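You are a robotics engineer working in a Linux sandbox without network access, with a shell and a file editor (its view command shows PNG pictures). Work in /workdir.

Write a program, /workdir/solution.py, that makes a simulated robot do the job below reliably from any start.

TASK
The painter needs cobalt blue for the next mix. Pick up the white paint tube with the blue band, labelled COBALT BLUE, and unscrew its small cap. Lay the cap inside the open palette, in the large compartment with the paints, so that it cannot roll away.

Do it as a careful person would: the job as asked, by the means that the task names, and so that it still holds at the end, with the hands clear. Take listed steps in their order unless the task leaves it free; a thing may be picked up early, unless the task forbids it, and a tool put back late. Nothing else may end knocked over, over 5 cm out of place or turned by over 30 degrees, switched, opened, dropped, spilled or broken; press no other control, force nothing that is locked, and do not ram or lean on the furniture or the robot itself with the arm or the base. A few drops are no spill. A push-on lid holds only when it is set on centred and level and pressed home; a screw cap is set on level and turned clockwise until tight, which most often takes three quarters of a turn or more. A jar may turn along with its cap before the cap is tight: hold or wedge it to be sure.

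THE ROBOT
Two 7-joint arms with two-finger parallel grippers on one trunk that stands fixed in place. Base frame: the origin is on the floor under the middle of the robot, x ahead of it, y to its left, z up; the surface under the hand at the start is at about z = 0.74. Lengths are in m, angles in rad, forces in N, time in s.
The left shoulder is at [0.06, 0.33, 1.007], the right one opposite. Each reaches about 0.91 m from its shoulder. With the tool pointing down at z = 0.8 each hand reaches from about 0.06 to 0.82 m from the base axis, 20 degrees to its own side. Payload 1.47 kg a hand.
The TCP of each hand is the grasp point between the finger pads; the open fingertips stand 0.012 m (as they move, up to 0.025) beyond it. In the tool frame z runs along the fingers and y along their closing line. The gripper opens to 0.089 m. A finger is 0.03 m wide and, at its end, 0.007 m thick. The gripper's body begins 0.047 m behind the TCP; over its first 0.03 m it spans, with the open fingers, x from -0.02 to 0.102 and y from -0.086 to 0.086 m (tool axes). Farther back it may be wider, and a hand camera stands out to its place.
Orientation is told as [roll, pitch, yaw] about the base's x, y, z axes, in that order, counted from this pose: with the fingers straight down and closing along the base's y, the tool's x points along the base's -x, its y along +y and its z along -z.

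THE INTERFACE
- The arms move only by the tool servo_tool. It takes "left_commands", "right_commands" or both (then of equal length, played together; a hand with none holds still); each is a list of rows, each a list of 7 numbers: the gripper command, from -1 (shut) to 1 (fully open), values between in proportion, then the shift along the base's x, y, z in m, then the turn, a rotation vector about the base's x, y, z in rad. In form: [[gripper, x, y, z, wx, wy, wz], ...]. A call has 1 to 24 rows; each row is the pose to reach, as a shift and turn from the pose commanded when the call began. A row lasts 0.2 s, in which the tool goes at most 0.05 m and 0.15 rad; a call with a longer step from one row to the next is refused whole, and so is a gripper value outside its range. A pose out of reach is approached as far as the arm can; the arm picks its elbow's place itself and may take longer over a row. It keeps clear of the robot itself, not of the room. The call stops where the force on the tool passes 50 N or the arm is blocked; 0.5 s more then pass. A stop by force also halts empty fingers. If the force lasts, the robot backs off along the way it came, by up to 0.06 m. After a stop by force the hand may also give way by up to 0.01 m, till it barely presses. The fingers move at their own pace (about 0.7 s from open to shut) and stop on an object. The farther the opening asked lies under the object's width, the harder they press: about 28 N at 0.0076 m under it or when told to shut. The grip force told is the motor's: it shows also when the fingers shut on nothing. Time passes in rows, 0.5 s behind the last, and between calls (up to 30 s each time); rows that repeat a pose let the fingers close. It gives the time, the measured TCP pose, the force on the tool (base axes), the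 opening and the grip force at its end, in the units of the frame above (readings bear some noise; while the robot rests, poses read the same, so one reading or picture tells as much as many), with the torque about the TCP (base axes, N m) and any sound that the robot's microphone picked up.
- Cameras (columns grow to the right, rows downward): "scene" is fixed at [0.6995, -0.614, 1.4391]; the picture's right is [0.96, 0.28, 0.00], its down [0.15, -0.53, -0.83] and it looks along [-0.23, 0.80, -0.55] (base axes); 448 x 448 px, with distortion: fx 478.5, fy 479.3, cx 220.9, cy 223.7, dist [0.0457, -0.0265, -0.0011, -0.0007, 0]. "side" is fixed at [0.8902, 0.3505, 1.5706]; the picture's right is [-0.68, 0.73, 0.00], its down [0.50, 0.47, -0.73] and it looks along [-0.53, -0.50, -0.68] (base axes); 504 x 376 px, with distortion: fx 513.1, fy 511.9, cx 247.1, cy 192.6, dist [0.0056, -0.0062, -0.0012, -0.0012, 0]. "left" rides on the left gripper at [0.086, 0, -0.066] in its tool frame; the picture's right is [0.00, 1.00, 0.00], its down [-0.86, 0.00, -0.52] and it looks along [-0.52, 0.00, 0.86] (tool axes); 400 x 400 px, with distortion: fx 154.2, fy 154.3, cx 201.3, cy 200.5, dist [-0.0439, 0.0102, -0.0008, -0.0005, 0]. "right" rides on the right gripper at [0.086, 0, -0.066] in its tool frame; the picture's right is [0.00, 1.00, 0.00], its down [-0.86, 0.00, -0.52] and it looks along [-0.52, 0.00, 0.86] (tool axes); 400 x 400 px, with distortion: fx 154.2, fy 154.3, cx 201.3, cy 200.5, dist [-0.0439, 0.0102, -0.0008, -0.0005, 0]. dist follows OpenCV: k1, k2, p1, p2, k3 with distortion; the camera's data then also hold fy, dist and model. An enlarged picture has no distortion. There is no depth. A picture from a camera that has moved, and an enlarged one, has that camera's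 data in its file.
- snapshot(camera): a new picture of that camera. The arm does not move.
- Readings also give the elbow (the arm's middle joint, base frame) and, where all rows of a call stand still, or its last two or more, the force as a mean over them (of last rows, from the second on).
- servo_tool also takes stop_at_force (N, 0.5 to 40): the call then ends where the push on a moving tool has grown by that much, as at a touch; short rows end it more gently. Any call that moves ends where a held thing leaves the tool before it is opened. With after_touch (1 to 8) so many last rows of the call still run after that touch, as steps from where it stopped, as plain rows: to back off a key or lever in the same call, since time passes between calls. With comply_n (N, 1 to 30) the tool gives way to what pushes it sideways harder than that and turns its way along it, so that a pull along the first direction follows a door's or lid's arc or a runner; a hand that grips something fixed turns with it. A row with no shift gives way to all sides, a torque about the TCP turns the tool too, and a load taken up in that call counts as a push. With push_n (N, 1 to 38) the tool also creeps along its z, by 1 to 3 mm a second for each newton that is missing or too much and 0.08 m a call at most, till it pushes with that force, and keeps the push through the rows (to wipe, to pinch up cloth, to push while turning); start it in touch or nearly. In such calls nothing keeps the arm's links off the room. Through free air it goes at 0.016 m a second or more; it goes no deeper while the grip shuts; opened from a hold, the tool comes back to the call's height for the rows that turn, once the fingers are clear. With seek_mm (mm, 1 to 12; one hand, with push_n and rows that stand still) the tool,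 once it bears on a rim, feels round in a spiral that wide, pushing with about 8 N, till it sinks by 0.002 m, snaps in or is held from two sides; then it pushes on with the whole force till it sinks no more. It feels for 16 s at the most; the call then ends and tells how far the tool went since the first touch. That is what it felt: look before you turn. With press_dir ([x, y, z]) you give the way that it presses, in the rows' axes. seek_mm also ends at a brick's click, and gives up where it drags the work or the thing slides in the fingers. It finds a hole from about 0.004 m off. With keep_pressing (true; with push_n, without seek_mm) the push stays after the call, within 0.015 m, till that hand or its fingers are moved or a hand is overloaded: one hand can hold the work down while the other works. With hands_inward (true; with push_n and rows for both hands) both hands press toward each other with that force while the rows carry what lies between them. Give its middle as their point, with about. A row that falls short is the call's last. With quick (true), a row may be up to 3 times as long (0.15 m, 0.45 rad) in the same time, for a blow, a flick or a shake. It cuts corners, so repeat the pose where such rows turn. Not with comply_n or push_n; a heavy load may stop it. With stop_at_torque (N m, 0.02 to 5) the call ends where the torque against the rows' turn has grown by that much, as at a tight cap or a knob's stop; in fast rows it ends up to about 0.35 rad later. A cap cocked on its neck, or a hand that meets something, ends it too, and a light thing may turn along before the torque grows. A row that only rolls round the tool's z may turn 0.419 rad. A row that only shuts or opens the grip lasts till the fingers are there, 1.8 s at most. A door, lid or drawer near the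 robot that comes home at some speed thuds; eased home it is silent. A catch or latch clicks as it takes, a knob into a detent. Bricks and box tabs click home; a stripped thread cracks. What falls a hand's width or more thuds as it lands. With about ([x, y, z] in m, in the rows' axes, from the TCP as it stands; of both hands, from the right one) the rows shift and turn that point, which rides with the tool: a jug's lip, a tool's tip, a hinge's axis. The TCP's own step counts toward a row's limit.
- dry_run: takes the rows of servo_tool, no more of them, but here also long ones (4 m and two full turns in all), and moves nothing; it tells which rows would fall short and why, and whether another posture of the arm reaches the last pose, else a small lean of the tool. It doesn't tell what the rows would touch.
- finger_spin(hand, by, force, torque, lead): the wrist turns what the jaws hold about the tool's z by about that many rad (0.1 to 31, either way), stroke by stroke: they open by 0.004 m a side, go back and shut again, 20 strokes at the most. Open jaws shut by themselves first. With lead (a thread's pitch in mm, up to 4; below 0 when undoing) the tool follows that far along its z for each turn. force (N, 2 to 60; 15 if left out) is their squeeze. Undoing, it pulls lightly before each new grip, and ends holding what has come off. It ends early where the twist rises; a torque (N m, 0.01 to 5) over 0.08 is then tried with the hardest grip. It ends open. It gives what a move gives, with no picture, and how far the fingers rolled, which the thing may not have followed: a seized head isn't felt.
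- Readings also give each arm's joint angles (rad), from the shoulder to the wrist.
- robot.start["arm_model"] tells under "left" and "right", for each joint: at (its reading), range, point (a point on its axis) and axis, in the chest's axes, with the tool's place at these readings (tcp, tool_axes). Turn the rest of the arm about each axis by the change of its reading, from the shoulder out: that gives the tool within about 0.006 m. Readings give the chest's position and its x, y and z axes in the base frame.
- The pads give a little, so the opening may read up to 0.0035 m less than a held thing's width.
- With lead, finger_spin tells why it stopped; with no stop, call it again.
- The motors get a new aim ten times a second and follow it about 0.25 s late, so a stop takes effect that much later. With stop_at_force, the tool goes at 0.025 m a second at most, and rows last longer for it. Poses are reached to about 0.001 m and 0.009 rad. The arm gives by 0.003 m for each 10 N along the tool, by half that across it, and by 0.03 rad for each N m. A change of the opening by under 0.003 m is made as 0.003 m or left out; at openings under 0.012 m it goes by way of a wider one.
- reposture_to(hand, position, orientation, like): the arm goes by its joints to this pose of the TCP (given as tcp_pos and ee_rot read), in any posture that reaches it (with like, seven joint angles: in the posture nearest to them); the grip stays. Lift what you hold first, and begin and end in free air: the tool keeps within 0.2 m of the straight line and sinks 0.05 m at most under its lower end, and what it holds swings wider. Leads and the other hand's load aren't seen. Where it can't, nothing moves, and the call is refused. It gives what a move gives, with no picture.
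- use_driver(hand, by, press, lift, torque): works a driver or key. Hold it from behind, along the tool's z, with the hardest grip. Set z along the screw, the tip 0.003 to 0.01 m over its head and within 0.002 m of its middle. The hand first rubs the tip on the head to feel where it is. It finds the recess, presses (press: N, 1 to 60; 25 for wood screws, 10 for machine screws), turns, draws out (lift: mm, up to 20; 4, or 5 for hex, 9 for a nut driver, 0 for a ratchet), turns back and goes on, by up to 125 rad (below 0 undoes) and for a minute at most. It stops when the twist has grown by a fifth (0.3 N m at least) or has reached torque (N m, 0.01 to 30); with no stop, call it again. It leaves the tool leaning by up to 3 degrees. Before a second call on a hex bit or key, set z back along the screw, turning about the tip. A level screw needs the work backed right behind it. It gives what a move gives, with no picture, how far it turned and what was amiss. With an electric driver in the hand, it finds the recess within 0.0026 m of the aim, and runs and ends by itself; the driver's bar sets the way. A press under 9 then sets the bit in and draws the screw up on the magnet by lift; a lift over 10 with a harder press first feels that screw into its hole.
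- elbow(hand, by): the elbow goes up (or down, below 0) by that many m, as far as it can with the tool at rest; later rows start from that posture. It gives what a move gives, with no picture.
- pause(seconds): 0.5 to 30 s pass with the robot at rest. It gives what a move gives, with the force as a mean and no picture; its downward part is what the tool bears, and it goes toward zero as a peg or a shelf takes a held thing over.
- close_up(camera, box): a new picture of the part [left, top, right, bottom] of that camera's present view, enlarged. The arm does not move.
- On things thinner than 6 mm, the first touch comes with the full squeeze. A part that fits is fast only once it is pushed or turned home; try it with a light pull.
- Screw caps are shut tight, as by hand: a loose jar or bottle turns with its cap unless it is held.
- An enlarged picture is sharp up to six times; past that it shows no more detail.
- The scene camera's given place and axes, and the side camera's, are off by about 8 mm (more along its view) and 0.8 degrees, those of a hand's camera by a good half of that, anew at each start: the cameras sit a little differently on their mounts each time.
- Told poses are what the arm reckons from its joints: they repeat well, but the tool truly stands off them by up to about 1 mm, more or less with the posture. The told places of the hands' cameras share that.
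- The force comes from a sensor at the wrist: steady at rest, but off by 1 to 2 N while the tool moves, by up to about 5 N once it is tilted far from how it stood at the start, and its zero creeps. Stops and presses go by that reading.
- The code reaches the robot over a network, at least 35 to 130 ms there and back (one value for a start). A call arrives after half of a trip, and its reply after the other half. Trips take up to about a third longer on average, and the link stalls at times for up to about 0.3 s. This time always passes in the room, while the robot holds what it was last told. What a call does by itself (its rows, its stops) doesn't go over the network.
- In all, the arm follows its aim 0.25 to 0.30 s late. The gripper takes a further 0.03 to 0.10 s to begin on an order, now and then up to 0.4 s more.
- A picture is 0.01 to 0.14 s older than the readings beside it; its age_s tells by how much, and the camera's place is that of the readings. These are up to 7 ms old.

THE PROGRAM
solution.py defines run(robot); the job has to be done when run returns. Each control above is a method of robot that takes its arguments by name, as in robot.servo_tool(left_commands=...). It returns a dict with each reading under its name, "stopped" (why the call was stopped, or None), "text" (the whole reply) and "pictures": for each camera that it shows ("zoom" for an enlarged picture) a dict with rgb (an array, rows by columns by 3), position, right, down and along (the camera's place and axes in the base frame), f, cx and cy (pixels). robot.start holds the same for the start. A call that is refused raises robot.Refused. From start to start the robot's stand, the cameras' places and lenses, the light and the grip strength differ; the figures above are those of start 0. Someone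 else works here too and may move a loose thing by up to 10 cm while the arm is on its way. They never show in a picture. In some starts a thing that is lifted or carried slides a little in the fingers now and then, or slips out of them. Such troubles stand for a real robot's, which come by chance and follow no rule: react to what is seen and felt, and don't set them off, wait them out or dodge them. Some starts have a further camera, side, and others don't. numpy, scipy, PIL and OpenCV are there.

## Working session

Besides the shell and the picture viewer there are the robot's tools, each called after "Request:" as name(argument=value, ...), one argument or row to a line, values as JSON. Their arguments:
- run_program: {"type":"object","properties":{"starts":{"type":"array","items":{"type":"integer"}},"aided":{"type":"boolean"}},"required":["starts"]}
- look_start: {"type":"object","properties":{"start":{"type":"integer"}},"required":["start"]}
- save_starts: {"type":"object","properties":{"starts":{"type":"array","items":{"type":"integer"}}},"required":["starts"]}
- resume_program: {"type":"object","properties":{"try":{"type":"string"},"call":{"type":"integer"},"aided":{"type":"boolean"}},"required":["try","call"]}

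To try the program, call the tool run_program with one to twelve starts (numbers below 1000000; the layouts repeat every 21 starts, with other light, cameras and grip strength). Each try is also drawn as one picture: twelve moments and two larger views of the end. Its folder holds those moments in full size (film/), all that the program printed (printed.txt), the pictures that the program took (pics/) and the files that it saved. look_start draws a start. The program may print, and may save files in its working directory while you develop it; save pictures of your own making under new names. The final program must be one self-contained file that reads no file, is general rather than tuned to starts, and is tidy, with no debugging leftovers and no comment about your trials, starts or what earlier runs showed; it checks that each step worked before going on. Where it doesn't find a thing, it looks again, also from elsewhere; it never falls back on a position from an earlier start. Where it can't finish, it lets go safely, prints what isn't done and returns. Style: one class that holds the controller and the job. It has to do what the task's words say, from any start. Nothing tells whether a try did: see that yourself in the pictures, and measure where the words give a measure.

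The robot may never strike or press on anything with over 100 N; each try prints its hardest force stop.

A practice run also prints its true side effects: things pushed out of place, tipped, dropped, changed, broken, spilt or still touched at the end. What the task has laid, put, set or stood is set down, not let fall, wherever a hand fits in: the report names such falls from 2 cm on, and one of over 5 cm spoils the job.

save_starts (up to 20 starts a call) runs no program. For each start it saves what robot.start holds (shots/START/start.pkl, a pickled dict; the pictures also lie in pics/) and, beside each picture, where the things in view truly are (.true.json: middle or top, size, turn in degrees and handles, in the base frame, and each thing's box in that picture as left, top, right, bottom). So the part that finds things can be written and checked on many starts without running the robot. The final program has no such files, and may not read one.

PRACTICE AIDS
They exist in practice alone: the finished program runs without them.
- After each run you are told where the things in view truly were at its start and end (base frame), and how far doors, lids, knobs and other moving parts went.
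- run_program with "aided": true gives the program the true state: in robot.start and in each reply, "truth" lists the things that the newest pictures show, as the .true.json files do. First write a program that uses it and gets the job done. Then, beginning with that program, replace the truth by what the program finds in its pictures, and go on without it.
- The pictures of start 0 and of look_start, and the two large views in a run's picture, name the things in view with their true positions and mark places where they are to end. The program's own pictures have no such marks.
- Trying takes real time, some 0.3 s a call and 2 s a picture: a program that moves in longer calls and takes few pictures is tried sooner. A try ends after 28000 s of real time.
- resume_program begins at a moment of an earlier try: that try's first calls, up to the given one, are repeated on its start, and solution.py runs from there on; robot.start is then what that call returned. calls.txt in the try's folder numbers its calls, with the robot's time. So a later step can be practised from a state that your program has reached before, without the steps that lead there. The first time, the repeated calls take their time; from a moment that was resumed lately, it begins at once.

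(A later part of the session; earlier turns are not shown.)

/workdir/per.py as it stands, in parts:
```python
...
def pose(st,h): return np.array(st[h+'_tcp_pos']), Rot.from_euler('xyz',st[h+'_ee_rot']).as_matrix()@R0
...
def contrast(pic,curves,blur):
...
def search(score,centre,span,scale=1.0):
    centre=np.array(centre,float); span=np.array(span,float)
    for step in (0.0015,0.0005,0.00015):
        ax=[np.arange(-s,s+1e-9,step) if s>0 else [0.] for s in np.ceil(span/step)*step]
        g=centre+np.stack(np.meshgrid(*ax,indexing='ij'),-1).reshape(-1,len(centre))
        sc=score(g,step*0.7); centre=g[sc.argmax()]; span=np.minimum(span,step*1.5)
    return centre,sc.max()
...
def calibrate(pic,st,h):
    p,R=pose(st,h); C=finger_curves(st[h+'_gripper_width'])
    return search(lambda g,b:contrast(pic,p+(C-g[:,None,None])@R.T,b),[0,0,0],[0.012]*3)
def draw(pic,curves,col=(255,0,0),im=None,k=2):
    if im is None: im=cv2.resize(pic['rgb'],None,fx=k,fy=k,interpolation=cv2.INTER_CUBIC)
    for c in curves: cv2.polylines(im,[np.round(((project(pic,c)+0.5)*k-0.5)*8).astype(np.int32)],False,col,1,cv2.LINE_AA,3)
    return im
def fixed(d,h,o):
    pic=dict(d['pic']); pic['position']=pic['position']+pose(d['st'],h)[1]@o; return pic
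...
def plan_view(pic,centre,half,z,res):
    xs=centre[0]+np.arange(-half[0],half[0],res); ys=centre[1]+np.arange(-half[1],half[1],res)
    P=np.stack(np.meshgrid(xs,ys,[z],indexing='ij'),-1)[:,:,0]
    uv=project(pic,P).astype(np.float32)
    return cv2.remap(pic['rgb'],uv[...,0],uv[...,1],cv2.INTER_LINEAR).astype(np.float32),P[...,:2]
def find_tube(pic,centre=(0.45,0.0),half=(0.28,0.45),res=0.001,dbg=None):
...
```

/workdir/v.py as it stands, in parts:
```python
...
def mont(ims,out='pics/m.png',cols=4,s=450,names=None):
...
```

View /workdir/pics/m.png

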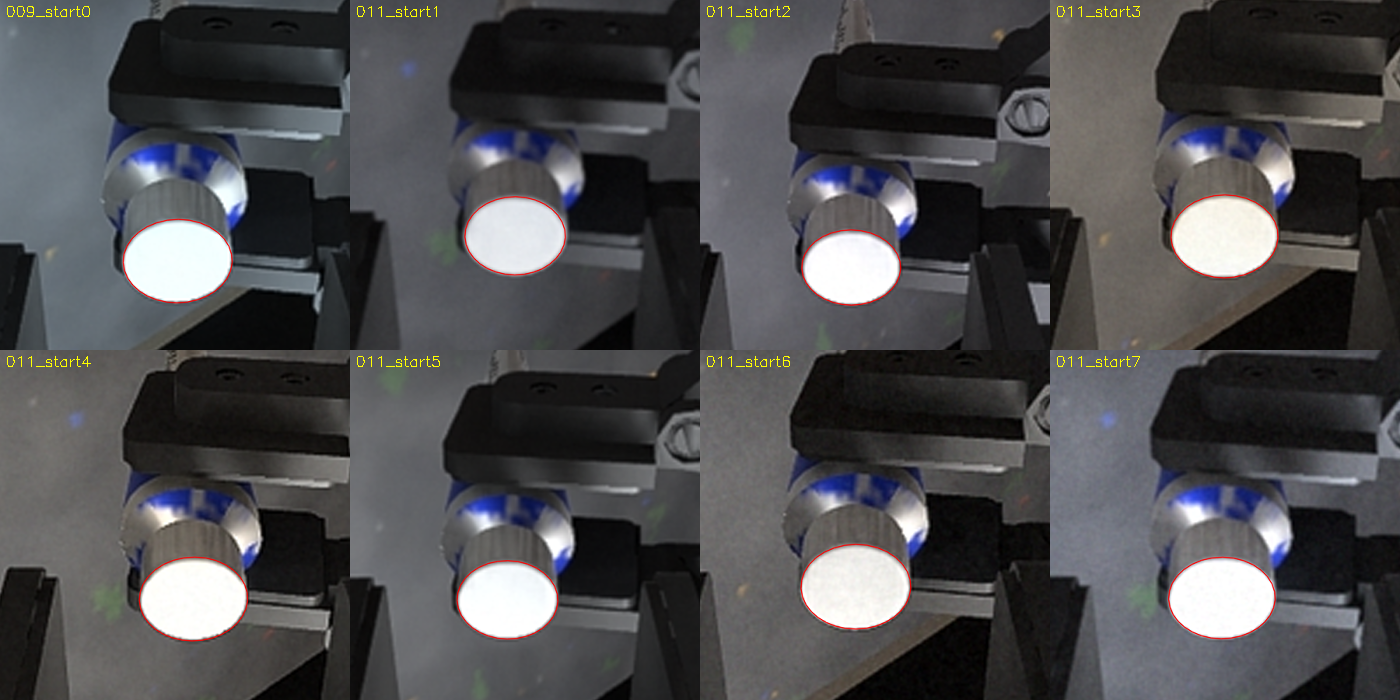

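```bash
cd /workdir; cat >> per.py <<'E'
PITCH=0.137
def tube_curves(n=9):
    hw=lambda s:0.0143-0.066*s
    ht=lambda s:0.0110+0.120*s
    out=[]
    for a,b in ((-0.072,-0.043),(-0.043,-0.014)):
        s=np.linspace(a,b,n)
        out+=[np.c_[s,hw(s),0*s],np.c_[s,-hw(s),0*s][::-1]]
    t=np.linspace(0.4,np.pi-0.4,n)
    for s,k in ((-0.0125,1),(0.0125,-1)): out.append(np.c_[s+0*t,hw(s)*np.cos(t),ht(s)*np.sin(t)][::k])
    return np.array(out)[:,::-1]@Rot.from_euler('y',-PITCH).as_matrix().T+[0,0,0.7517]
def place(C,g):
    a=g[:,2,None,None]/0.05
    return np.stack([g[:,0,None,None]+C[...,0]*np.cos(a)-C[...,1]*np.sin(a),g[:,1,None,None]+C[...,0]*np.sin(a)+C[...,1]*np.cos(a),C[...,2]+0*a],-1)
def refine_tube(pic,xy,yaw):
    C=tube_curves()
    g,sc=search(lambda g,b:contrast(pic,place(C,g),b),[*xy,yaw*0.05],[0.01,0.01,0.018])
    return sc,g[:2],g[2]/0.05,place(C,g[None])[0]
E
cat > t3.py <<'E'
from per import *; from v import *
import json
np.set_printoptions(suppress=True,linewidth=200)
def T(d): return {t['name']:t for t in d['truth'] if not (t['name'] in ('paint tube','tube cap') and t['centre'][1]>0.3 and t['centre'][0]>0.6)}
ims=[];nm=[]
for run in ['009_start0']+['011_start%d'%i for i in range(1,9)]:
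    d=L(f'runs/{run}/tube1.pkl'); o=calibrate(d['pic'],d['st'],'right')[0]; s=run
    for n in ('tube1','tube2','tube3','laid'):
        d=L(f'runs/{run}/{n}.pkl'); pic=fixed(d,'right',o); t=T(d).get('paint tube'); p,R=pose(d['st'],'right')
        f=find_tube(pic,p,(0.15,0.15))
        if f is None or t is None: s+=' none'; continue
        f=refine_tube(pic,f[1],f[2])
        y=np.radians(t['yaw']-90); e=f[1]-t['centre'][:2]
        s+=f' | {f[0]:.2f} {1000*(e@[np.cos(y),np.sin(y)]):.1f} {1000*(e@[-np.sin(y),np.cos(y)]):.1f} {(np.degrees(f[2]-y)+180)%360-180:.1f}'
        if run=='009_start0' and n in('tube2',): ims.append(draw(pic,f[3])); nm.append(n)
    print(s)
E=[]
for i in range(0,32):
    d=L(f'shots/{i}/start.pkl'); t=json.load(open(f'shots/{i}/pics/000_right.true.json'))['things'][0]; e=[]
    for c in ('left','right','scene'):
        f=find_tube(d['pictures'][c]); f=refine_tube(d['pictures'][c],f[1],f[2]); e+=[f[0],*(1000*(f[1]-t['centre'][:2])),np.degrees(f[2])]
    E.append(e)
print(np.round(np.percentile(E,[0,10,50,100],axis=0),2))
for run,n in (('009_start0','pal2z'),('009_start0','pal1'),('011_start3','pal2z'),('011_start1','carry'),('011_start5','endz')):
    d=L(f'runs/{run}/pal1.pkl'); o=calibrate(d['pic'],d['st'],'left')[0]
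    d=L(f'runs/{run}/{n}.pkl'); pic=fixed(d,'left',o); c=T(d)['palette']['centre']
    im,XY=plan_view(pic,c,(0.2,0.2),0.897,0.4/600); im=im.astype(np.uint8).copy()
    for k in range(0,600,75): im[k,::4]=0; im[::4,k]=0
    ims.append(im); nm.append(run+n)
mont(ims,cols=3,s=600,names=nm)
E
python3 t3.py
```

```text
009_start0 | 0.62 27.0 0.3 0.4 | 0.63 27.1 0.2 0.2 | 0.56 25.9 0.1 0.4 | 0.61 -27.4 0.6 -179.8
011_start1 | 0.63 25.3 -0.2 0.1 | 0.63 24.0 -0.6 -0.2 | 0.58 23.5 -0.3 -0.1 | 0.62 25.3 -1.2 -0.2
011_start2 | 0.66 27.1 -0.6 0.0 | 0.63 26.3 -0.5 0.0 | 0.54 26.9 -1.0 -0.9 | 0.67 27.2 -1.5 0.3
011_start3 | 0.65 27.3 -0.5 0.2 | 0.58 26.6 0.4 0.3 | 0.56 28.0 -0.1 0.0 | 0.61 27.0 0.0 0.2
011_start4 | 0.59 26.8 -1.0 0.4 | 0.57 25.1 -0.4 0.2 | 0.53 25.2 -0.2 0.1 | 0.63 27.7 -1.1 0.0
011_start5 | 0.60 25.9 0.1 -0.4 | 0.64 25.8 0.1 -0.5 | 0.62 24.7 -0.4 -0.5 | 0.63 26.2 0.2 0.1
011_start6 | 0.61 26.1 0.9 -0.2 | 0.55 27.0 2.2 1.0 | 0.48 27.9 0.3 -0.8 | 0.64 26.3 0.5 0.3
011_start7 | 0.61 27.1 -0.2 0.5 | 0.58 26.4 0.2 0.4 | 0.50 26.9 -0.0 -0.5 | 0.61 26.5 -0.1 0.5
011_start8 | 0.65 27.6 -0.7 0.0 | 0.56 26.7 -0.8 -0.0 | 0.44 27.1 -0.6 -1.1 | 0.48 27.6 0.3 1.0
[[   0.75   -8.84   17.68   88.86    0.58  -11.67   15.14   88.23    0.54  -18.26 -131.76   89.06]
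 [   0.81   -6.72   18.92   89.52    0.63   -6.48   17.94   89.08    0.71  -14.99    8.62   89.12]
 [   0.85   -0.34   23.91   90.36    0.7    -3.5    25.09   89.66    0.77   -3.37   27.15   89.86]
 [   0.9     8.95   32.32   91.18    0.78   10.69   33.76   92.3     0.86  226.42  134.83   99.19]]
```

View /workdir/pics/m.png

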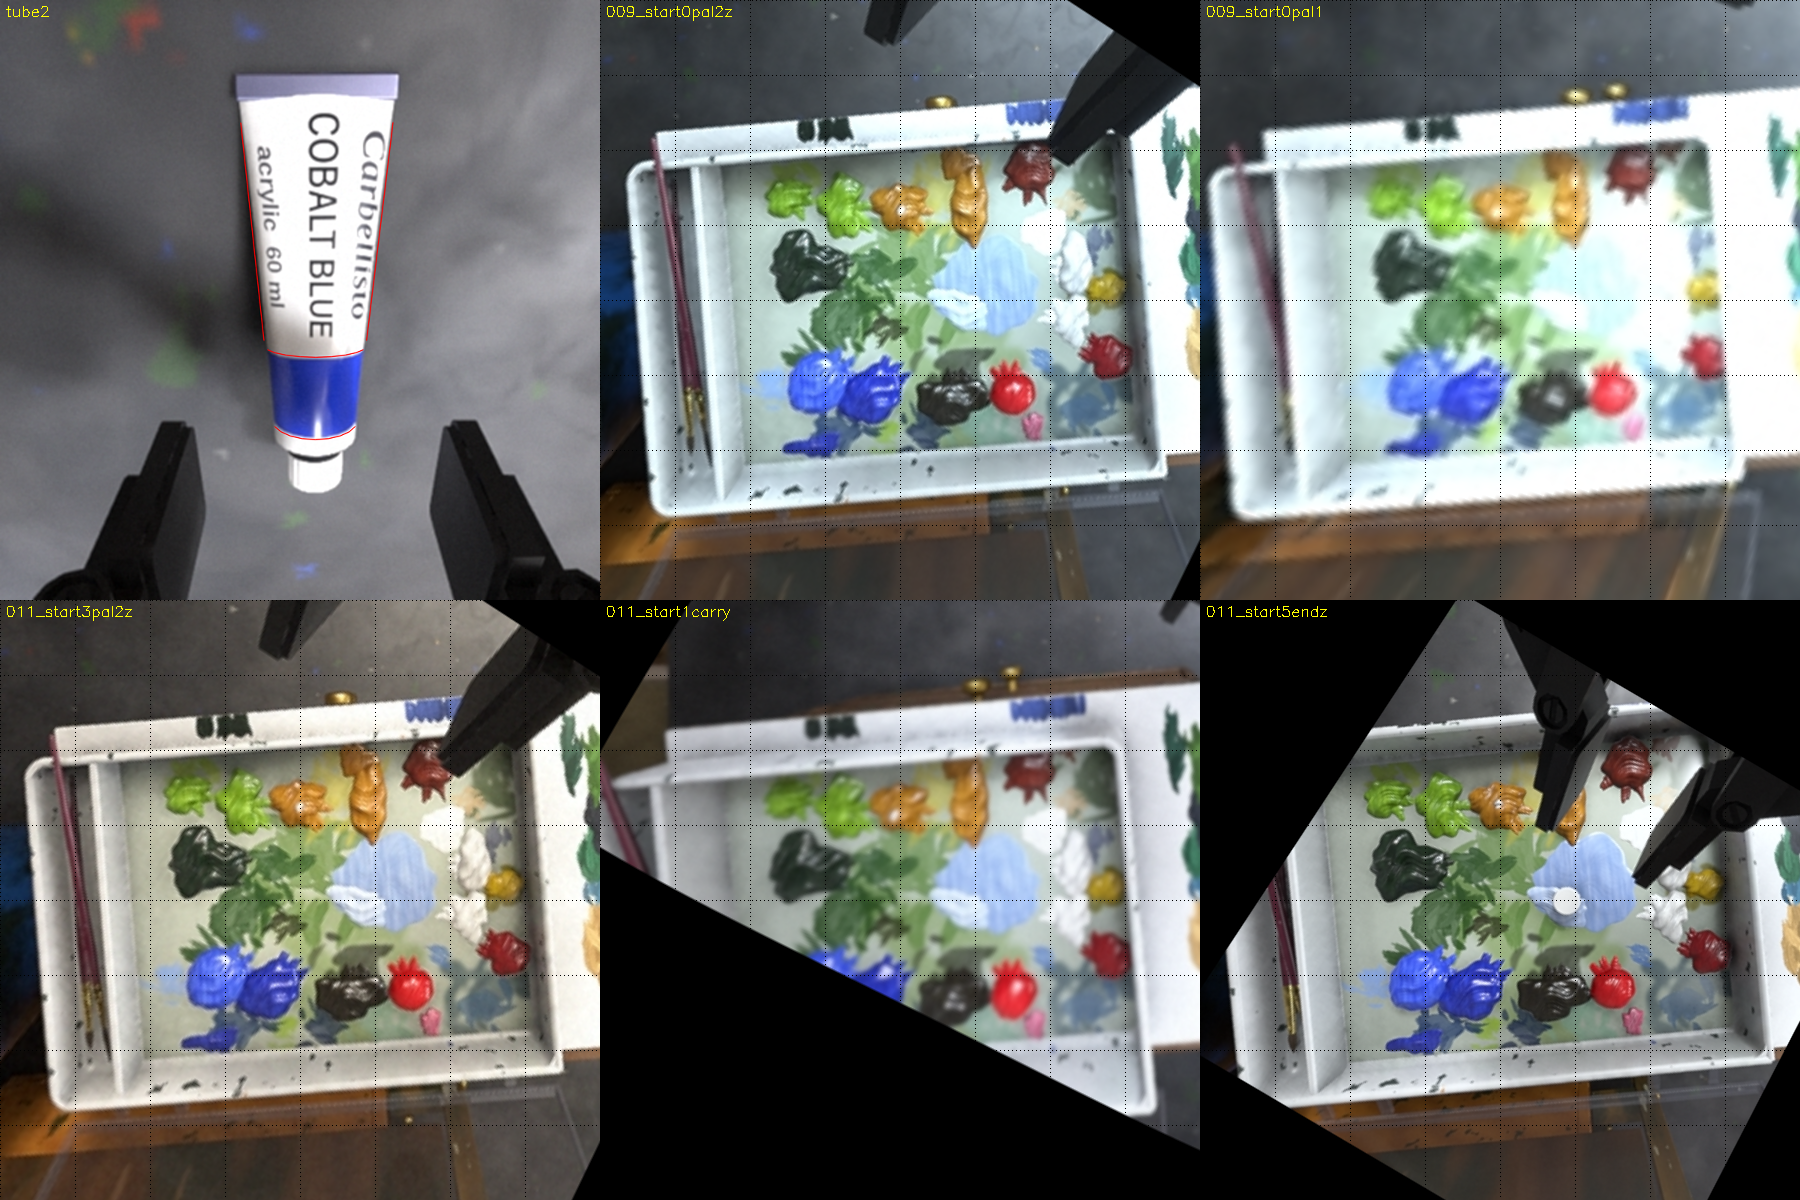

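```bash
cd /workdir; ls; cat lib.py; cat body_aided.py
```

```text
body.py
body_aided.py
lib.py
m.py
mont.py
per.py
pics
runs
shots
solution.py
start0
t1.py
t2.py
t3.py
v.py
import numpy as np, cv2, pickle
from scipy.spatial.transform import Rotation as Rot
R0=np.diag([-1.,1.,-1.])
class Base:
    def __init__(s,robot):
        s.r=robot; s.st=robot.start; s.grip={'left':1.,'right':1.}; s.n=0
    def pose(s,h):
        return np.array(s.st[h+'_tcp_pos']), Rot.from_euler('xyz',s.st[h+'_ee_rot']).as_matrix()@R0
    def move(s,h,p=None,R=None,g=None,v=0.04,w=0.13,**kw):
        if g is not None: s.grip[h]=g
        w=min(w,0.13)
        p0,Rc=s.pose(h)
        p=p0 if p is None else np.array(p,float); R=Rc if R is None else R
        sw=Rot.align_vectors([R[:,2]],[Rc[:,2]])[0]
        tw=Rot.from_matrix((sw.as_matrix()@Rc).T@R).as_rotvec()[2]
        j7=s.st[h+'_joint angles'][6]*(1 if h=='right' else -1)
        if abs(tw)>0.3: tw=(j7+tw+np.pi)%(2*np.pi)-np.pi-j7
        n=int(max(1,np.ceil(np.linalg.norm(p-p0)/v),np.ceil(np.hypot(sw.magnitude(),tw)/w)))
        W=[(p0+(p-p0)*k/n,Rot.from_rotvec(sw.as_rotvec()*k/n).as_matrix()@Rc@Rot.from_euler('z',tw*k/n).as_matrix()) for k in range(1,n+1)]
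        for i in range(0,n,23):
            p1,R1=s.pose(h)
            rows=[[float(x) for x in (s.grip[h],*(q-p1),*Rot.from_matrix(Q@R1.T).as_rotvec())] for q,Q in W[i:i+23]]
            s.st=s.r.servo_tool(**{h+'_commands':rows},**kw)
            if s.st.get('heard'): print('HEARD',s.st['heard'])
            if s.st['stopped']: break
        print('move',h,s.st[h+'_tcp_pos'],s.st[h+'_ee_rot'],s.st[h+'_joint angles'],'F',s.st[h+'_contact_force'],'w',s.st[h+'_gripper_width'],s.st[h+'_finger_force'],s.st['stopped'])
        for t in s.st.get('truth',[]):
            for hh,nm in (('right','paint tube'),('right','tube cap'),('left','tube cap')):
                q,Q=s.pose(hh)
                if t['name']==nm and np.linalg.norm(t['centre']-q)<0.06: print('     REL',hh,nm,np.round(1000*Q.T@(t['centre']-q),1),t['yaw'],t['tilt'],'t',s.st['t'])
        return s.st
    def save(s,name,rep):
        pickle.dump({k:v for k,v in rep.items()},open(name+'.pkl','wb'))
def E(r,p,y): return Rot.from_euler('xyz',[r,p,y]).as_matrix()@R0
def tr(rep,names=('paint tube','tube cap')):
    d={t['name']:t for t in rep.get('truth',[]) if not (t['name'] in ('paint tube','tube cap') and t['centre'][1]>0.33 and t['centre'][0]>0.6)}
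    for n in names:
        if n in d: print('   TRUE',n,d[n]['centre'],d[n].get('yaw'),d[n].get('tilt'))
    return d
def brief(rep):
    print('\n'.join(l for l in rep['text'].split('\n') if not any(k in l for k in ('chest','elbow'))))
def G(w): return 2*w/0.089-1
def RX(a): return Rot.from_euler('x',np.radians(a)).as_matrix()
def lean(p,deg):
    az=np.arctan2(p[1]-0.33,p[0]-0.06)
    return Rot.from_euler('z',az).as_matrix()@Rot.from_euler('y',-np.radians(deg)).as_matrix()@E(0,0,np.pi)
def run(robot):
    b=Base(robot)
    def shot(name,cam,box=None):
        r=robot.snapshot(camera=cam) if box is None else robot.close_up(camera=cam,box=box)
        pickle.dump(dict(pic=list(r['pictures'].values())[0],truth=r.get('truth'),st={k:v for k,v in b.st.items() if k not in('pictures','truth')}),open(name+'.pkl','wb'))
        print('SHOT',name); return tr(r,('paint tube','tube cap','palette'))
    T=tr(robot.start); c=np.array(T['paint tube']['centre'])
    b.move('left',g=G(0.04)); b.move('right',g=G(0.04))
    shot('fl40','left',[130,170,270,310]);shot('fr40','right',[130,170,270,310])
    b.move('right',[0.36,-0.25,1.1])
    p=[0.62,0.12,1.15]; b.move('left',p,lean(p,40),w=0.14); shot('pal1','left')
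    p=[0.66,-0.06,1.12]; b.move('left',p,lean(p,40)); T=shot('pal2','left'); shot('pal2z','left',[80,30,320,270])
    pal=np.array(T['palette']['centre'])
    b.move('left',[0.44,0.28,1.05],RX(-40)@E(0,0,np.pi))
    b.move('right',[c[0],c[1]+0.025,0.87],E(0,0,np.pi/2),w=0.14,g=G(0.058))
    T=shot('tube1','right',[110,90,290,270]); 
    for i in range(3):
        c=np.array(T['paint tube']['centre']); yaw=np.radians(T['paint tube']['yaw']-90); u=np.array([np.cos(yaw),np.sin(yaw),0])
        g=c+0.028*u
        b.move('right',[g[0],g[1],0.81],E(0,0,yaw))
        T=shot('tube2','right',[110,90,290,270])
        if np.linalg.norm(c-T['paint tube']['centre'])<0.003: break
    b.move('right',[g[0],g[1],0.767],E(0,0,yaw),stop_at_force=6)
    T=shot('tube3','right',[100,95,300,295])
    if np.linalg.norm(c-T['paint tube']['centre'])>0.004: print('MOVED LATE'); return
    b.move('right',g=G(0.034)); b.move('right',g=G(0.014))
    shot('tube4','right',[100,95,300,295])
    b.move('right',[g[0],g[1],0.80],v=0.02)
    b.move('right',[0.44,0.0,0.845],RX(42)@E(0,0,np.pi/2),v=0.02,w=0.1)
    T=shot('held','right',[100,95,300,295])
    def capax(T):
        t=T['tube cap']; yaw=np.radians(T['paint tube']['yaw']-90); ti=np.radians(T['paint tube']['tilt'])
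        return np.array(t['centre']),np.array([np.cos(yaw)*np.sin(ti),np.sin(yaw)*np.sin(ti),np.cos(ti)])
    ax=RX(50)@[0,1,0]; p,R=b.pose('right'); cap=p+R@[-0.028,0,0.012]
    RL=RX(-40)@E(0,0,np.pi)
    b.move('left',cap+ax*0.07+[0.03,0,0],RL,g=G(0.04))
    T=shot('cap1','left',[110,110,290,290]); cap,ax=capax(T)
    RL=Rot.align_vectors([-ax],[RL[:,2]])[0].as_matrix()@RL
    b.move('left',cap+ax*0.04,RL)
    T=shot('cap2','left',[110,110,290,290]); cap,ax=capax(T)
    b.move('left',cap+ax*0.019,RL,stop_at_force=4)
    T=shot('cap3','left',[110,130,290,310])
    b.move('left',g=G(0.022));b.move('left',g=-1)
    p,R=b.pose('left'); b.move('left',None,R@Rot.from_euler('z',-1.0).as_matrix(),w=0.08)
    b.move('right',g=G(b.st['right_gripper_width']-0.0028))
    for i in range(4):
        b.st=r=robot.finger_spin(hand='left',by=-18.0,force=15,torque=0.6,lead=-2.0)
        print('SPIN',{k:v for k,v in r.items() if k not in ('text','truth','pictures','chest position','chest axes','left_elbow','right_elbow')})
        shot('spin%d'%i,'left',[110,130,290,310])
        if r['stopped']: break
    b.grip['left']=-1
    p,R=b.pose('left')
    b.move('left',p-R[:,2]*0.04,v=0.01)
    shot('off','left',[110,110,290,290]); shot('offr','right',[100,95,300,295])
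    p,R=b.pose('left')
    b.move('left',p+[0,0.13,0])
    b.move('right',[g[0],g[1],0.79],E(0,0,yaw),v=0.02,w=0.1)
    shot('down','right',[100,95,300,295])
    b.move('right',[g[0],g[1],0.764],E(0,0,yaw),v=0.003,stop_at_force=3)
    b.move('right',g=G(0.055))
    b.move('right',[g[0],g[1],0.87]); shot('laid','right',[110,90,290,270])
    b.move('right',[0.36,-0.28,1.0])
    j7=b.st['left_joint angles'][6]; p,R=b.pose('left')
    b.move('left',p,R@Rot.from_euler('z',j7*0.9).as_matrix(),w=0.3)
    spot=pal+[-0.015,0.05,0]
    p=[spot[0]-0.2,spot[1]+0.12,0.98]; b.move('left',p,lean(spot,35)); shot('carry','left')
    p=[spot[0],spot[1],0.97]; b.move('left',p,lean(spot,35)); shot('over','left')
    p=[spot[0],spot[1],0.90]; b.move('left',p,lean(spot,35),v=0.004,stop_at_force=3); shot('touch','left',[110,130,290,310])
    b.move('left',g=G(0.035)); shot('open','left',[110,130,290,310])
    p=[spot[0]-0.03,spot[1]+0.02,1.0]; b.move('left',p,v=0.02); shot('end','left'); shot('endz','left',[80,60,320,300])
    print(' '*3000)
```

```bash
cd /workdir; cat per.py; cat v.py; cat t1.py t2.py t3.py; ls runs; ls runs/011_start1
```

```text
import numpy as np, cv2, pickle
from scipy import ndimage
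from scipy.spatial.transform import Rotation as Rot
R0=np.diag([-1.,1.,-1.])
def pose(st,h): return np.array(st[h+'_tcp_pos']), Rot.from_euler('xyz',st[h+'_ee_rot']).as_matrix()@R0
def project(pic,P):
    d=(np.asarray(P)-pic['position'])@np.array([pic['right'],pic['down'],pic['along']]).T
    z=np.maximum(d[...,2],1e-3); x,y=np.clip(d[...,0]/z,-3,3),np.clip(d[...,1]/z,-3,3)
    k1,k2,p1,p2,k3=pic.get('dist',np.zeros(5)); r=np.minimum(x*x+y*y,4)
    s=1+r*(k1+r*(k2+r*k3))
    x,y=x*s+2*p1*x*y+p2*(r+2*x*x),y*s+p1*(r+2*y*y)+2*p2*x*y
    return np.stack([pic['cx']+pic['f']*x,pic['cy']+pic.get('fy',pic['f'])*y],-1)
def tip(w): return np.sqrt(0.055**2-(w/2-0.009)**2)-0.030
def contrast(pic,curves,blur):
    uv=project(pic,curves)
    sig=max(1.0,blur*pic['f']/np.linalg.norm(curves.reshape(-1,3).mean(0)-pic['position']))
    g=cv2.GaussianBlur(np.log(pic['rgb'].astype(np.float32).min(2)+25),(0,0),sig)
    gy,gx=np.gradient(g*sig*2.5)
    mid=(uv[...,1:,:]+uv[...,:-1,:])/2; t=np.diff(uv,axis=-2); t/=np.linalg.norm(t,axis=-1,keepdims=True)+1e-9
    at=[mid[...,1],mid[...,0]]
    e=ndimage.map_coordinates(gx,at,order=1)*t[...,1]-ndimage.map_coordinates(gy,at,order=1)*t[...,0]
    return np.tanh(e/0.5).reshape(len(curves),-1).mean(1)
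def search(score,centre,span,scale=1.0):
    centre=np.array(centre,float); span=np.array(span,float)
    for step in (0.0015,0.0005,0.00015):
        ax=[np.arange(-s,s+1e-9,step) if s>0 else [0.] for s in np.ceil(span/step)*step]
        g=centre+np.stack(np.meshgrid(*ax,indexing='ij'),-1).reshape(-1,len(centre))
        sc=score(g,step*0.7); centre=g[sc.argmax()]; span=np.minimum(span,step*1.5)
    return centre,sc.max()
def finger_curves(w,n=7):
    z=tip(w); out=[]
    for s in (1,-1):
        a,b=w/2,w/2+0.007
        for p,q in (((0.015,b,z-0.008),(0.015,b,z-0.002)),((0.0143,b-0.001,z-0.0007),(0.0143,a+0.002,z-0.0007)),((0.012,a,z),(-0.012,a,z)),((-0.015,a,z-0.003),(-0.015,a,z-0.025))):
            c=np.linspace(p,q,n)*[1,s,1]; out.append(c[::-s])
    return np.array(out)
def calibrate(pic,st,h):
    p,R=pose(st,h); C=finger_curves(st[h+'_gripper_width'])
    return search(lambda g,b:contrast(pic,p+(C-g[:,None,None])@R.T,b),[0,0,0],[0.012]*3)
def draw(pic,curves,col=(255,0,0),im=None,k=2):
    if im is None: im=cv2.resize(pic['rgb'],None,fx=k,fy=k,interpolation=cv2.INTER_CUBIC)
    for c in curves: cv2.polylines(im,[np.round(((project(pic,c)+0.5)*k-0.5)*8).astype(np.int32)],False,col,1,cv2.LINE_AA,3)
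    return im
def fixed(d,h,o):
    pic=dict(d['pic']); pic['position']=pic['position']+pose(d['st'],h)[1]@o; return pic
def ring(axis,r=0.0088,n=33):
    a=np.cross(axis,[1,0,0.01]); a/=np.linalg.norm(a); b=np.cross(axis,a); t=np.linspace(0,2*np.pi,n)[:,None]
    return r*(np.cos(t)*a+np.sin(t)*b)
def plan_view(pic,centre,half,z,res):
    xs=centre[0]+np.arange(-half[0],half[0],res); ys=centre[1]+np.arange(-half[1],half[1],res)
    P=np.stack(np.meshgrid(xs,ys,[z],indexing='ij'),-1)[:,:,0]
    uv=project(pic,P).astype(np.float32)
    return cv2.remap(pic['rgb'],uv[...,0],uv[...,1],cv2.INTER_LINEAR).astype(np.float32),P[...,:2]
def find_tube(pic,centre=(0.45,0.0),half=(0.28,0.45),res=0.001,dbg=None):
    im,XY=plan_view(pic,centre,half,0.760,res)
    seen=im.sum(2)>0
    if seen.sum()<1000: return None
    grey=np.median(im[seen],0); im=im/grey
    r,g,b=im.transpose(2,0,1)
    blue=(b>1.45*np.maximum(r,g))&(b>0.7)
    blue=ndimage.binary_closing(blue,iterations=3)
    lab,n=ndimage.label(blue); best=None
    lo=im.min(2)
    for i,sl in enumerate(ndimage.find_objects(lab),1):
        idx=np.argwhere(lab[sl]==i)+[sl[0].start,sl[1].start]
        if not 200<len(idx)<1600: continue
        m=cv2.moments(cv2.convexHull(idx.astype(np.int32))); c=np.array([m['m10'],m['m01']])/m['m00']
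        a=np.radians(np.arange(0,360,0.5))[:,None,None]
        s=np.arange(18,64,2.)[None,:,None]; hw=13.6+s*0.08
        def at(t): return ndimage.map_coordinates(lo,[c[0]-s*np.cos(a)-t*np.sin(a),c[1]-s*np.sin(a)+t*np.cos(a)],order=1).mean((1,2))
        inside=at(hw*np.linspace(-1,1,15)); out=np.maximum(at(hw+np.arange(1,10)),at(-hw-np.arange(1,10)))
        sc=(inside-out)/(inside+out+0.1); k=sc.argmax()
        if dbg is not None: dbg.append((len(idx),round(sc[k],2),XY[0,0]+c*res))
        if best is None or sc[k]>best[0]: best=(sc[k],XY[0,0]+c*res,a[k,0,0],len(idx))
    return best
PITCH=0.137
def tube_curves(n=9):
    hw=lambda s:0.0143-0.066*s
    ht=lambda s:0.0110+0.120*s
    out=[]
    for a,b in ((-0.072,-0.043),(-0.043,-0.014)):
        s=np.linspace(a,b,n)
        out+=[np.c_[s,hw(s),0*s],np.c_[s,-hw(s),0*s][::-1]]
    t=np.linspace(0.4,np.pi-0.4,n)
    for s,k in ((-0.0125,1),(0.0125,-1)): out.append(np.c_[s+0*t,hw(s)*np.cos(t),ht(s)*np.sin(t)][::k])
    return np.array(out)[:,::-1]@Rot.from_euler('y',-PITCH).as_matrix().T+[0,0,0.7517]
def place(C,g):
    a=g[:,2,None,None]/0.05
    return np.stack([g[:,0,None,None]+C[...,0]*np.cos(a)-C[...,1]*np.sin(a),g[:,1,None,None]+C[...,0]*np.sin(a)+C[...,1]*np.cos(a),C[...,2]+0*a],-1)
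def refine_tube(pic,xy,yaw):
    C=tube_curves()
    g,sc=search(lambda g,b:contrast(pic,place(C,g),b),[*xy,yaw*0.05],[0.01,0.01,0.018])
    return sc,g[:2],g[2]/0.05,place(C,g[None])[0]
import sys,pickle,numpy as np,cv2
from PIL import Image
def mont(ims,out='pics/m.png',cols=4,s=450,names=None):
    o=[]
    for i,r in enumerate(ims):
        if r.ndim==2: r=np.dstack([r]*3)
        r=np.ascontiguousarray(np.clip(r,0,255).astype(np.uint8))
        k=s/max(r.shape[:2]);r=cv2.resize(r,None,fx=k,fy=k,interpolation=cv2.INTER_CUBIC)
        im=np.zeros((s,s,3),np.uint8);im[:min(s,r.shape[0]),:min(s,r.shape[1])]=r[:s,:s]
        if names: cv2.putText(im,str(names[i])[-40:],(5,16),0,0.5,(255,255,0),1)
        o.append(im)
    while len(o)%cols: o.append(np.zeros((s,s,3),np.uint8))
    Image.fromarray(np.vstack([np.hstack(o[j:j+cols]) for j in range(0,len(o),cols)])).save(out)
def L(f): return pickle.load(open(f,'rb'))
if __name__=='__main__':
    f=sys.argv[3:]; mont([L(x)['pic']['rgb'] for x in f],cols=int(sys.argv[1]),s=int(sys.argv[2]),names=f)
from per import *; from v import *
import time
ims=[];nm=[]
for run in ['009_start0']+['011_start%d'%i for i in range(1,9)]:
    for h,names in (('right',['fr40','tube1','tube2','tube3','laid']),('left',['fl40','pal1','pal2z','cap1'])):
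        s=run+' '+h
        for n in names:
            d=L(f'runs/{run}/{n}.pkl'); t=time.time(); o,sc=calibrate(d['pic'],d['st'],h)
            s+=f' | {n} {np.round(o*1000,1)} {sc:.2f}'
            if run in('009_start0','011_start1') and n in('tube1','fl40','cap1'):
                p,R=pose(d['st'],h); ims.append(draw(d['pic'],p+(finger_curves(d['st'][h+'_gripper_width'])-o)@R.T,k=3)[400:,200:1000]); nm.append(run+n)
        print(s)
print(time.time()-t)
mont(ims,cols=3,s=600,names=nm)
from per import *; from v import *
np.set_printoptions(suppress=True,linewidth=200)
def T(d): return {t['name']:t for t in d['truth'] if not (t['name'] in ('paint tube','tube cap') and t['centre'][1]>0.3 and t['centre'][0]>0.6)}
ims=[];nm=[]
for run in ['009_start0']+['011_start%d'%i for i in range(1,8)]:
    o=np.mean([calibrate(d['pic'],d['st'],'left')[0] for d in (L(f'runs/{run}/pal1.pkl'),L(f'runs/{run}/pal2z.pkl'))],0)
    s=run
    for n in ('cap1','cap2','cap3'):
        d=L(f'runs/{run}/{n}.pkl'); pic=fixed(d,'left',o); p,R=pose(d['st'],'right')
        ax=R@[-np.cos(0.14),0,-np.sin(0.14)]; C=ring(ax)
        q,sc=search(lambda g,b:contrast(pic,(p+g@R.T)[:,None]+C,b),[-0.033,0,0.010],[0.015,0,0.015])
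        top=np.array(T(d)['tube cap']['centre'])+ax*0.006
        s+=f' | {np.round(q*1000,1)} err {np.round(1000*(q-R.T@(top-p)),1)} {sc:.2f}'
        if n=='cap2': ims.append(draw(pic,[p+R@q+C],k=3)[450:900,400:850]); nm.append(run)
    print(s)
for run in ['009_start0']+['011_start%d'%i for i in range(1,9)]:
    d=L(f'runs/{run}/tube1.pkl'); o=calibrate(d['pic'],d['st'],'right')[0]; s=run
    for n in ('tube1','tube2','tube3','laid'):
        d=L(f'runs/{run}/{n}.pkl'); pic=fixed(d,'right',o); t=T(d).get('paint tube'); p,R=pose(d['st'],'right')
        f=find_tube(pic,p,(0.15,0.15))
        if f is None or t is None: s+=' none'; continue
        y=np.radians(t['yaw']-90); e=f[1]-t['centre'][:2]
        s+=f' | {f[0]:.2f} {f[3]} along {1000*(e@[np.cos(y),np.sin(y)]):.1f} lat {1000*(e@[-np.sin(y),np.cos(y)]):.1f} yaw {(np.degrees(f[2]-y)+180)%360-180:.1f}'
    print(s)
mont(ims,cols=4,s=350,names=nm)
import json
for i in range(0,32):
    d=L(f'shots/{i}/start.pkl'); t=json.load(open(f'shots/{i}/pics/000_right.true.json'))['things'][0]; s=str(i)
    for c in ('left','right','scene'):
        dbg=[];f=find_tube(d['pictures'][c],dbg=dbg)
        s+=' | none' if f is None else f' | {f[0]:.2f} {f[3]} {np.round(1000*(f[1]-t["centre"][:2]))} {np.degrees(f[2]):.0f} {sorted(float(x[1]) for x in dbg)[:-1][-1:]}'[:42]
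    print(s)
from per import *; from v import *
import json
np.set_printoptions(suppress=True,linewidth=200)
def T(d): return {t['name']:t for t in d['truth'] if not (t['name'] in ('paint tube','tube cap') and t['centre'][1]>0.3 and t['centre'][0]>0.6)}
ims=[];nm=[]
for run in ['009_start0']+['011_start%d'%i for i in range(1,9)]:
    d=L(f'runs/{run}/tube1.pkl'); o=calibrate(d['pic'],d['st'],'right')[0]; s=run
    for n in ('tube1','tube2','tube3','laid'):
        d=L(f'runs/{run}/{n}.pkl'); pic=fixed(d,'right',o); t=T(d).get('paint tube'); p,R=pose(d['st'],'right')
        f=find_tube(pic,p,(0.15,0.15))
        if f is None or t is None: s+=' none'; continue
        f=refine_tube(pic,f[1],f[2])
        y=np.radians(t['yaw']-90); e=f[1]-t['centre'][:2]
        s+=f' | {f[0]:.2f} {1000*(e@[np.cos(y),np.sin(y)]):.1f} {1000*(e@[-np.sin(y),np.cos(y)]):.1f} {(np.degrees(f[2]-y)+180)%360-180:.1f}'
        if run=='009_start0' and n in('tube2',): ims.append(draw(pic,f[3])); nm.append(n)
    print(s)
E=[]
for i in range(0,32):
    d=L(f'shots/{i}/start.pkl'); t=json.load(open(f'shots/{i}/pics/000_right.true.json'))['things'][0]; e=[]
    for c in ('left','right','scene'):
        f=find_tube(d['pictures'][c]); f=refine_tube(d['pictures'][c],f[1],f[2]); e+=[f[0],*(1000*(f[1]-t['centre'][:2])),np.degrees(f[2])]
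    E.append(e)
print(np.round(np.percentile(E,[0,10,50,100],axis=0),2))
for run,n in (('009_start0','pal2z'),('009_start0','pal1'),('011_start3','pal2z'),('011_start1','carry'),('011_start5','endz')):
    d=L(f'runs/{run}/pal1.pkl'); o=calibrate(d['pic'],d['st'],'left')[0]
    d=L(f'runs/{run}/{n}.pkl'); pic=fixed(d,'left',o); c=T(d)['palette']['centre']
    im,XY=plan_view(pic,c,(0.2,0.2),0.897,0.4/600); im=im.astype(np.uint8).copy()
    for k in range(0,600,75): im[k,::4]=0; im[::4,k]=0
    ims.append(im); nm.append(run+n)
mont(ims,cols=3,s=600,names=nm)
003_start0
004_start0
005_start0
006_start0
007_start0
008_start0
008_start1
008_start2
009_start0
010_start0
011_start1
011_start2
011_start3
011_start4
011_start5
011_start6
011_start7
011_start8
calls.txt
cap1.pkl
cap2.pkl
cap3.pkl
carry.pkl
down.pkl
end.pkl
endz.pkl
film
film.png
fl40.pkl
fr40.pkl
held.pkl
laid.pkl
off.pkl
offr.pkl
open.pkl
over.pkl
pal1.pkl
pal2.pkl
pal2z.pkl
pics
printed.txt
solution.py
spin0.pkl
touch.pkl
tube1.pkl
tube2.pkl
tube3.pkl
tube4.pkl
```

```bash
cd /workdir; R=runs/011_start2; python3 v.py 4 450 $R/pal1.pkl $R/pal2.pkl $R/pal2z.pkl $R/tube2.pkl $R/held.pkl $R/cap1.pkl $R/cap2.pkl $R/cap3.pkl $R/off.pkl $R/offr.pkl $R/carry.pkl $R/over.pkl $R/touch.pkl $R/open.pkl $R/end.pkl $R/endz.pkl; cat shots/0/pics/000_scene.true.json | head -c 3000
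```

```text
{"time_s": 0.0, "things": [{"name": "paint tube", "centre": [0.48, 0.004, 0.748], "size": [0.039, 0.026, 0.112], "yaw": -180.0, "tilt": 82, "foot_top_z": [0.728, 0.769], "box": [179, 302, 211, 350]}, {"name": "tube cap", "centre": [0.48, 0.059, 0.756], "size": [0.018, 0.018, 0.012], "yaw": -180.0, "tilt": 82, "foot_top_z": [0.746, 0.765], "box": [202, 297, 212, 304]}]}
```

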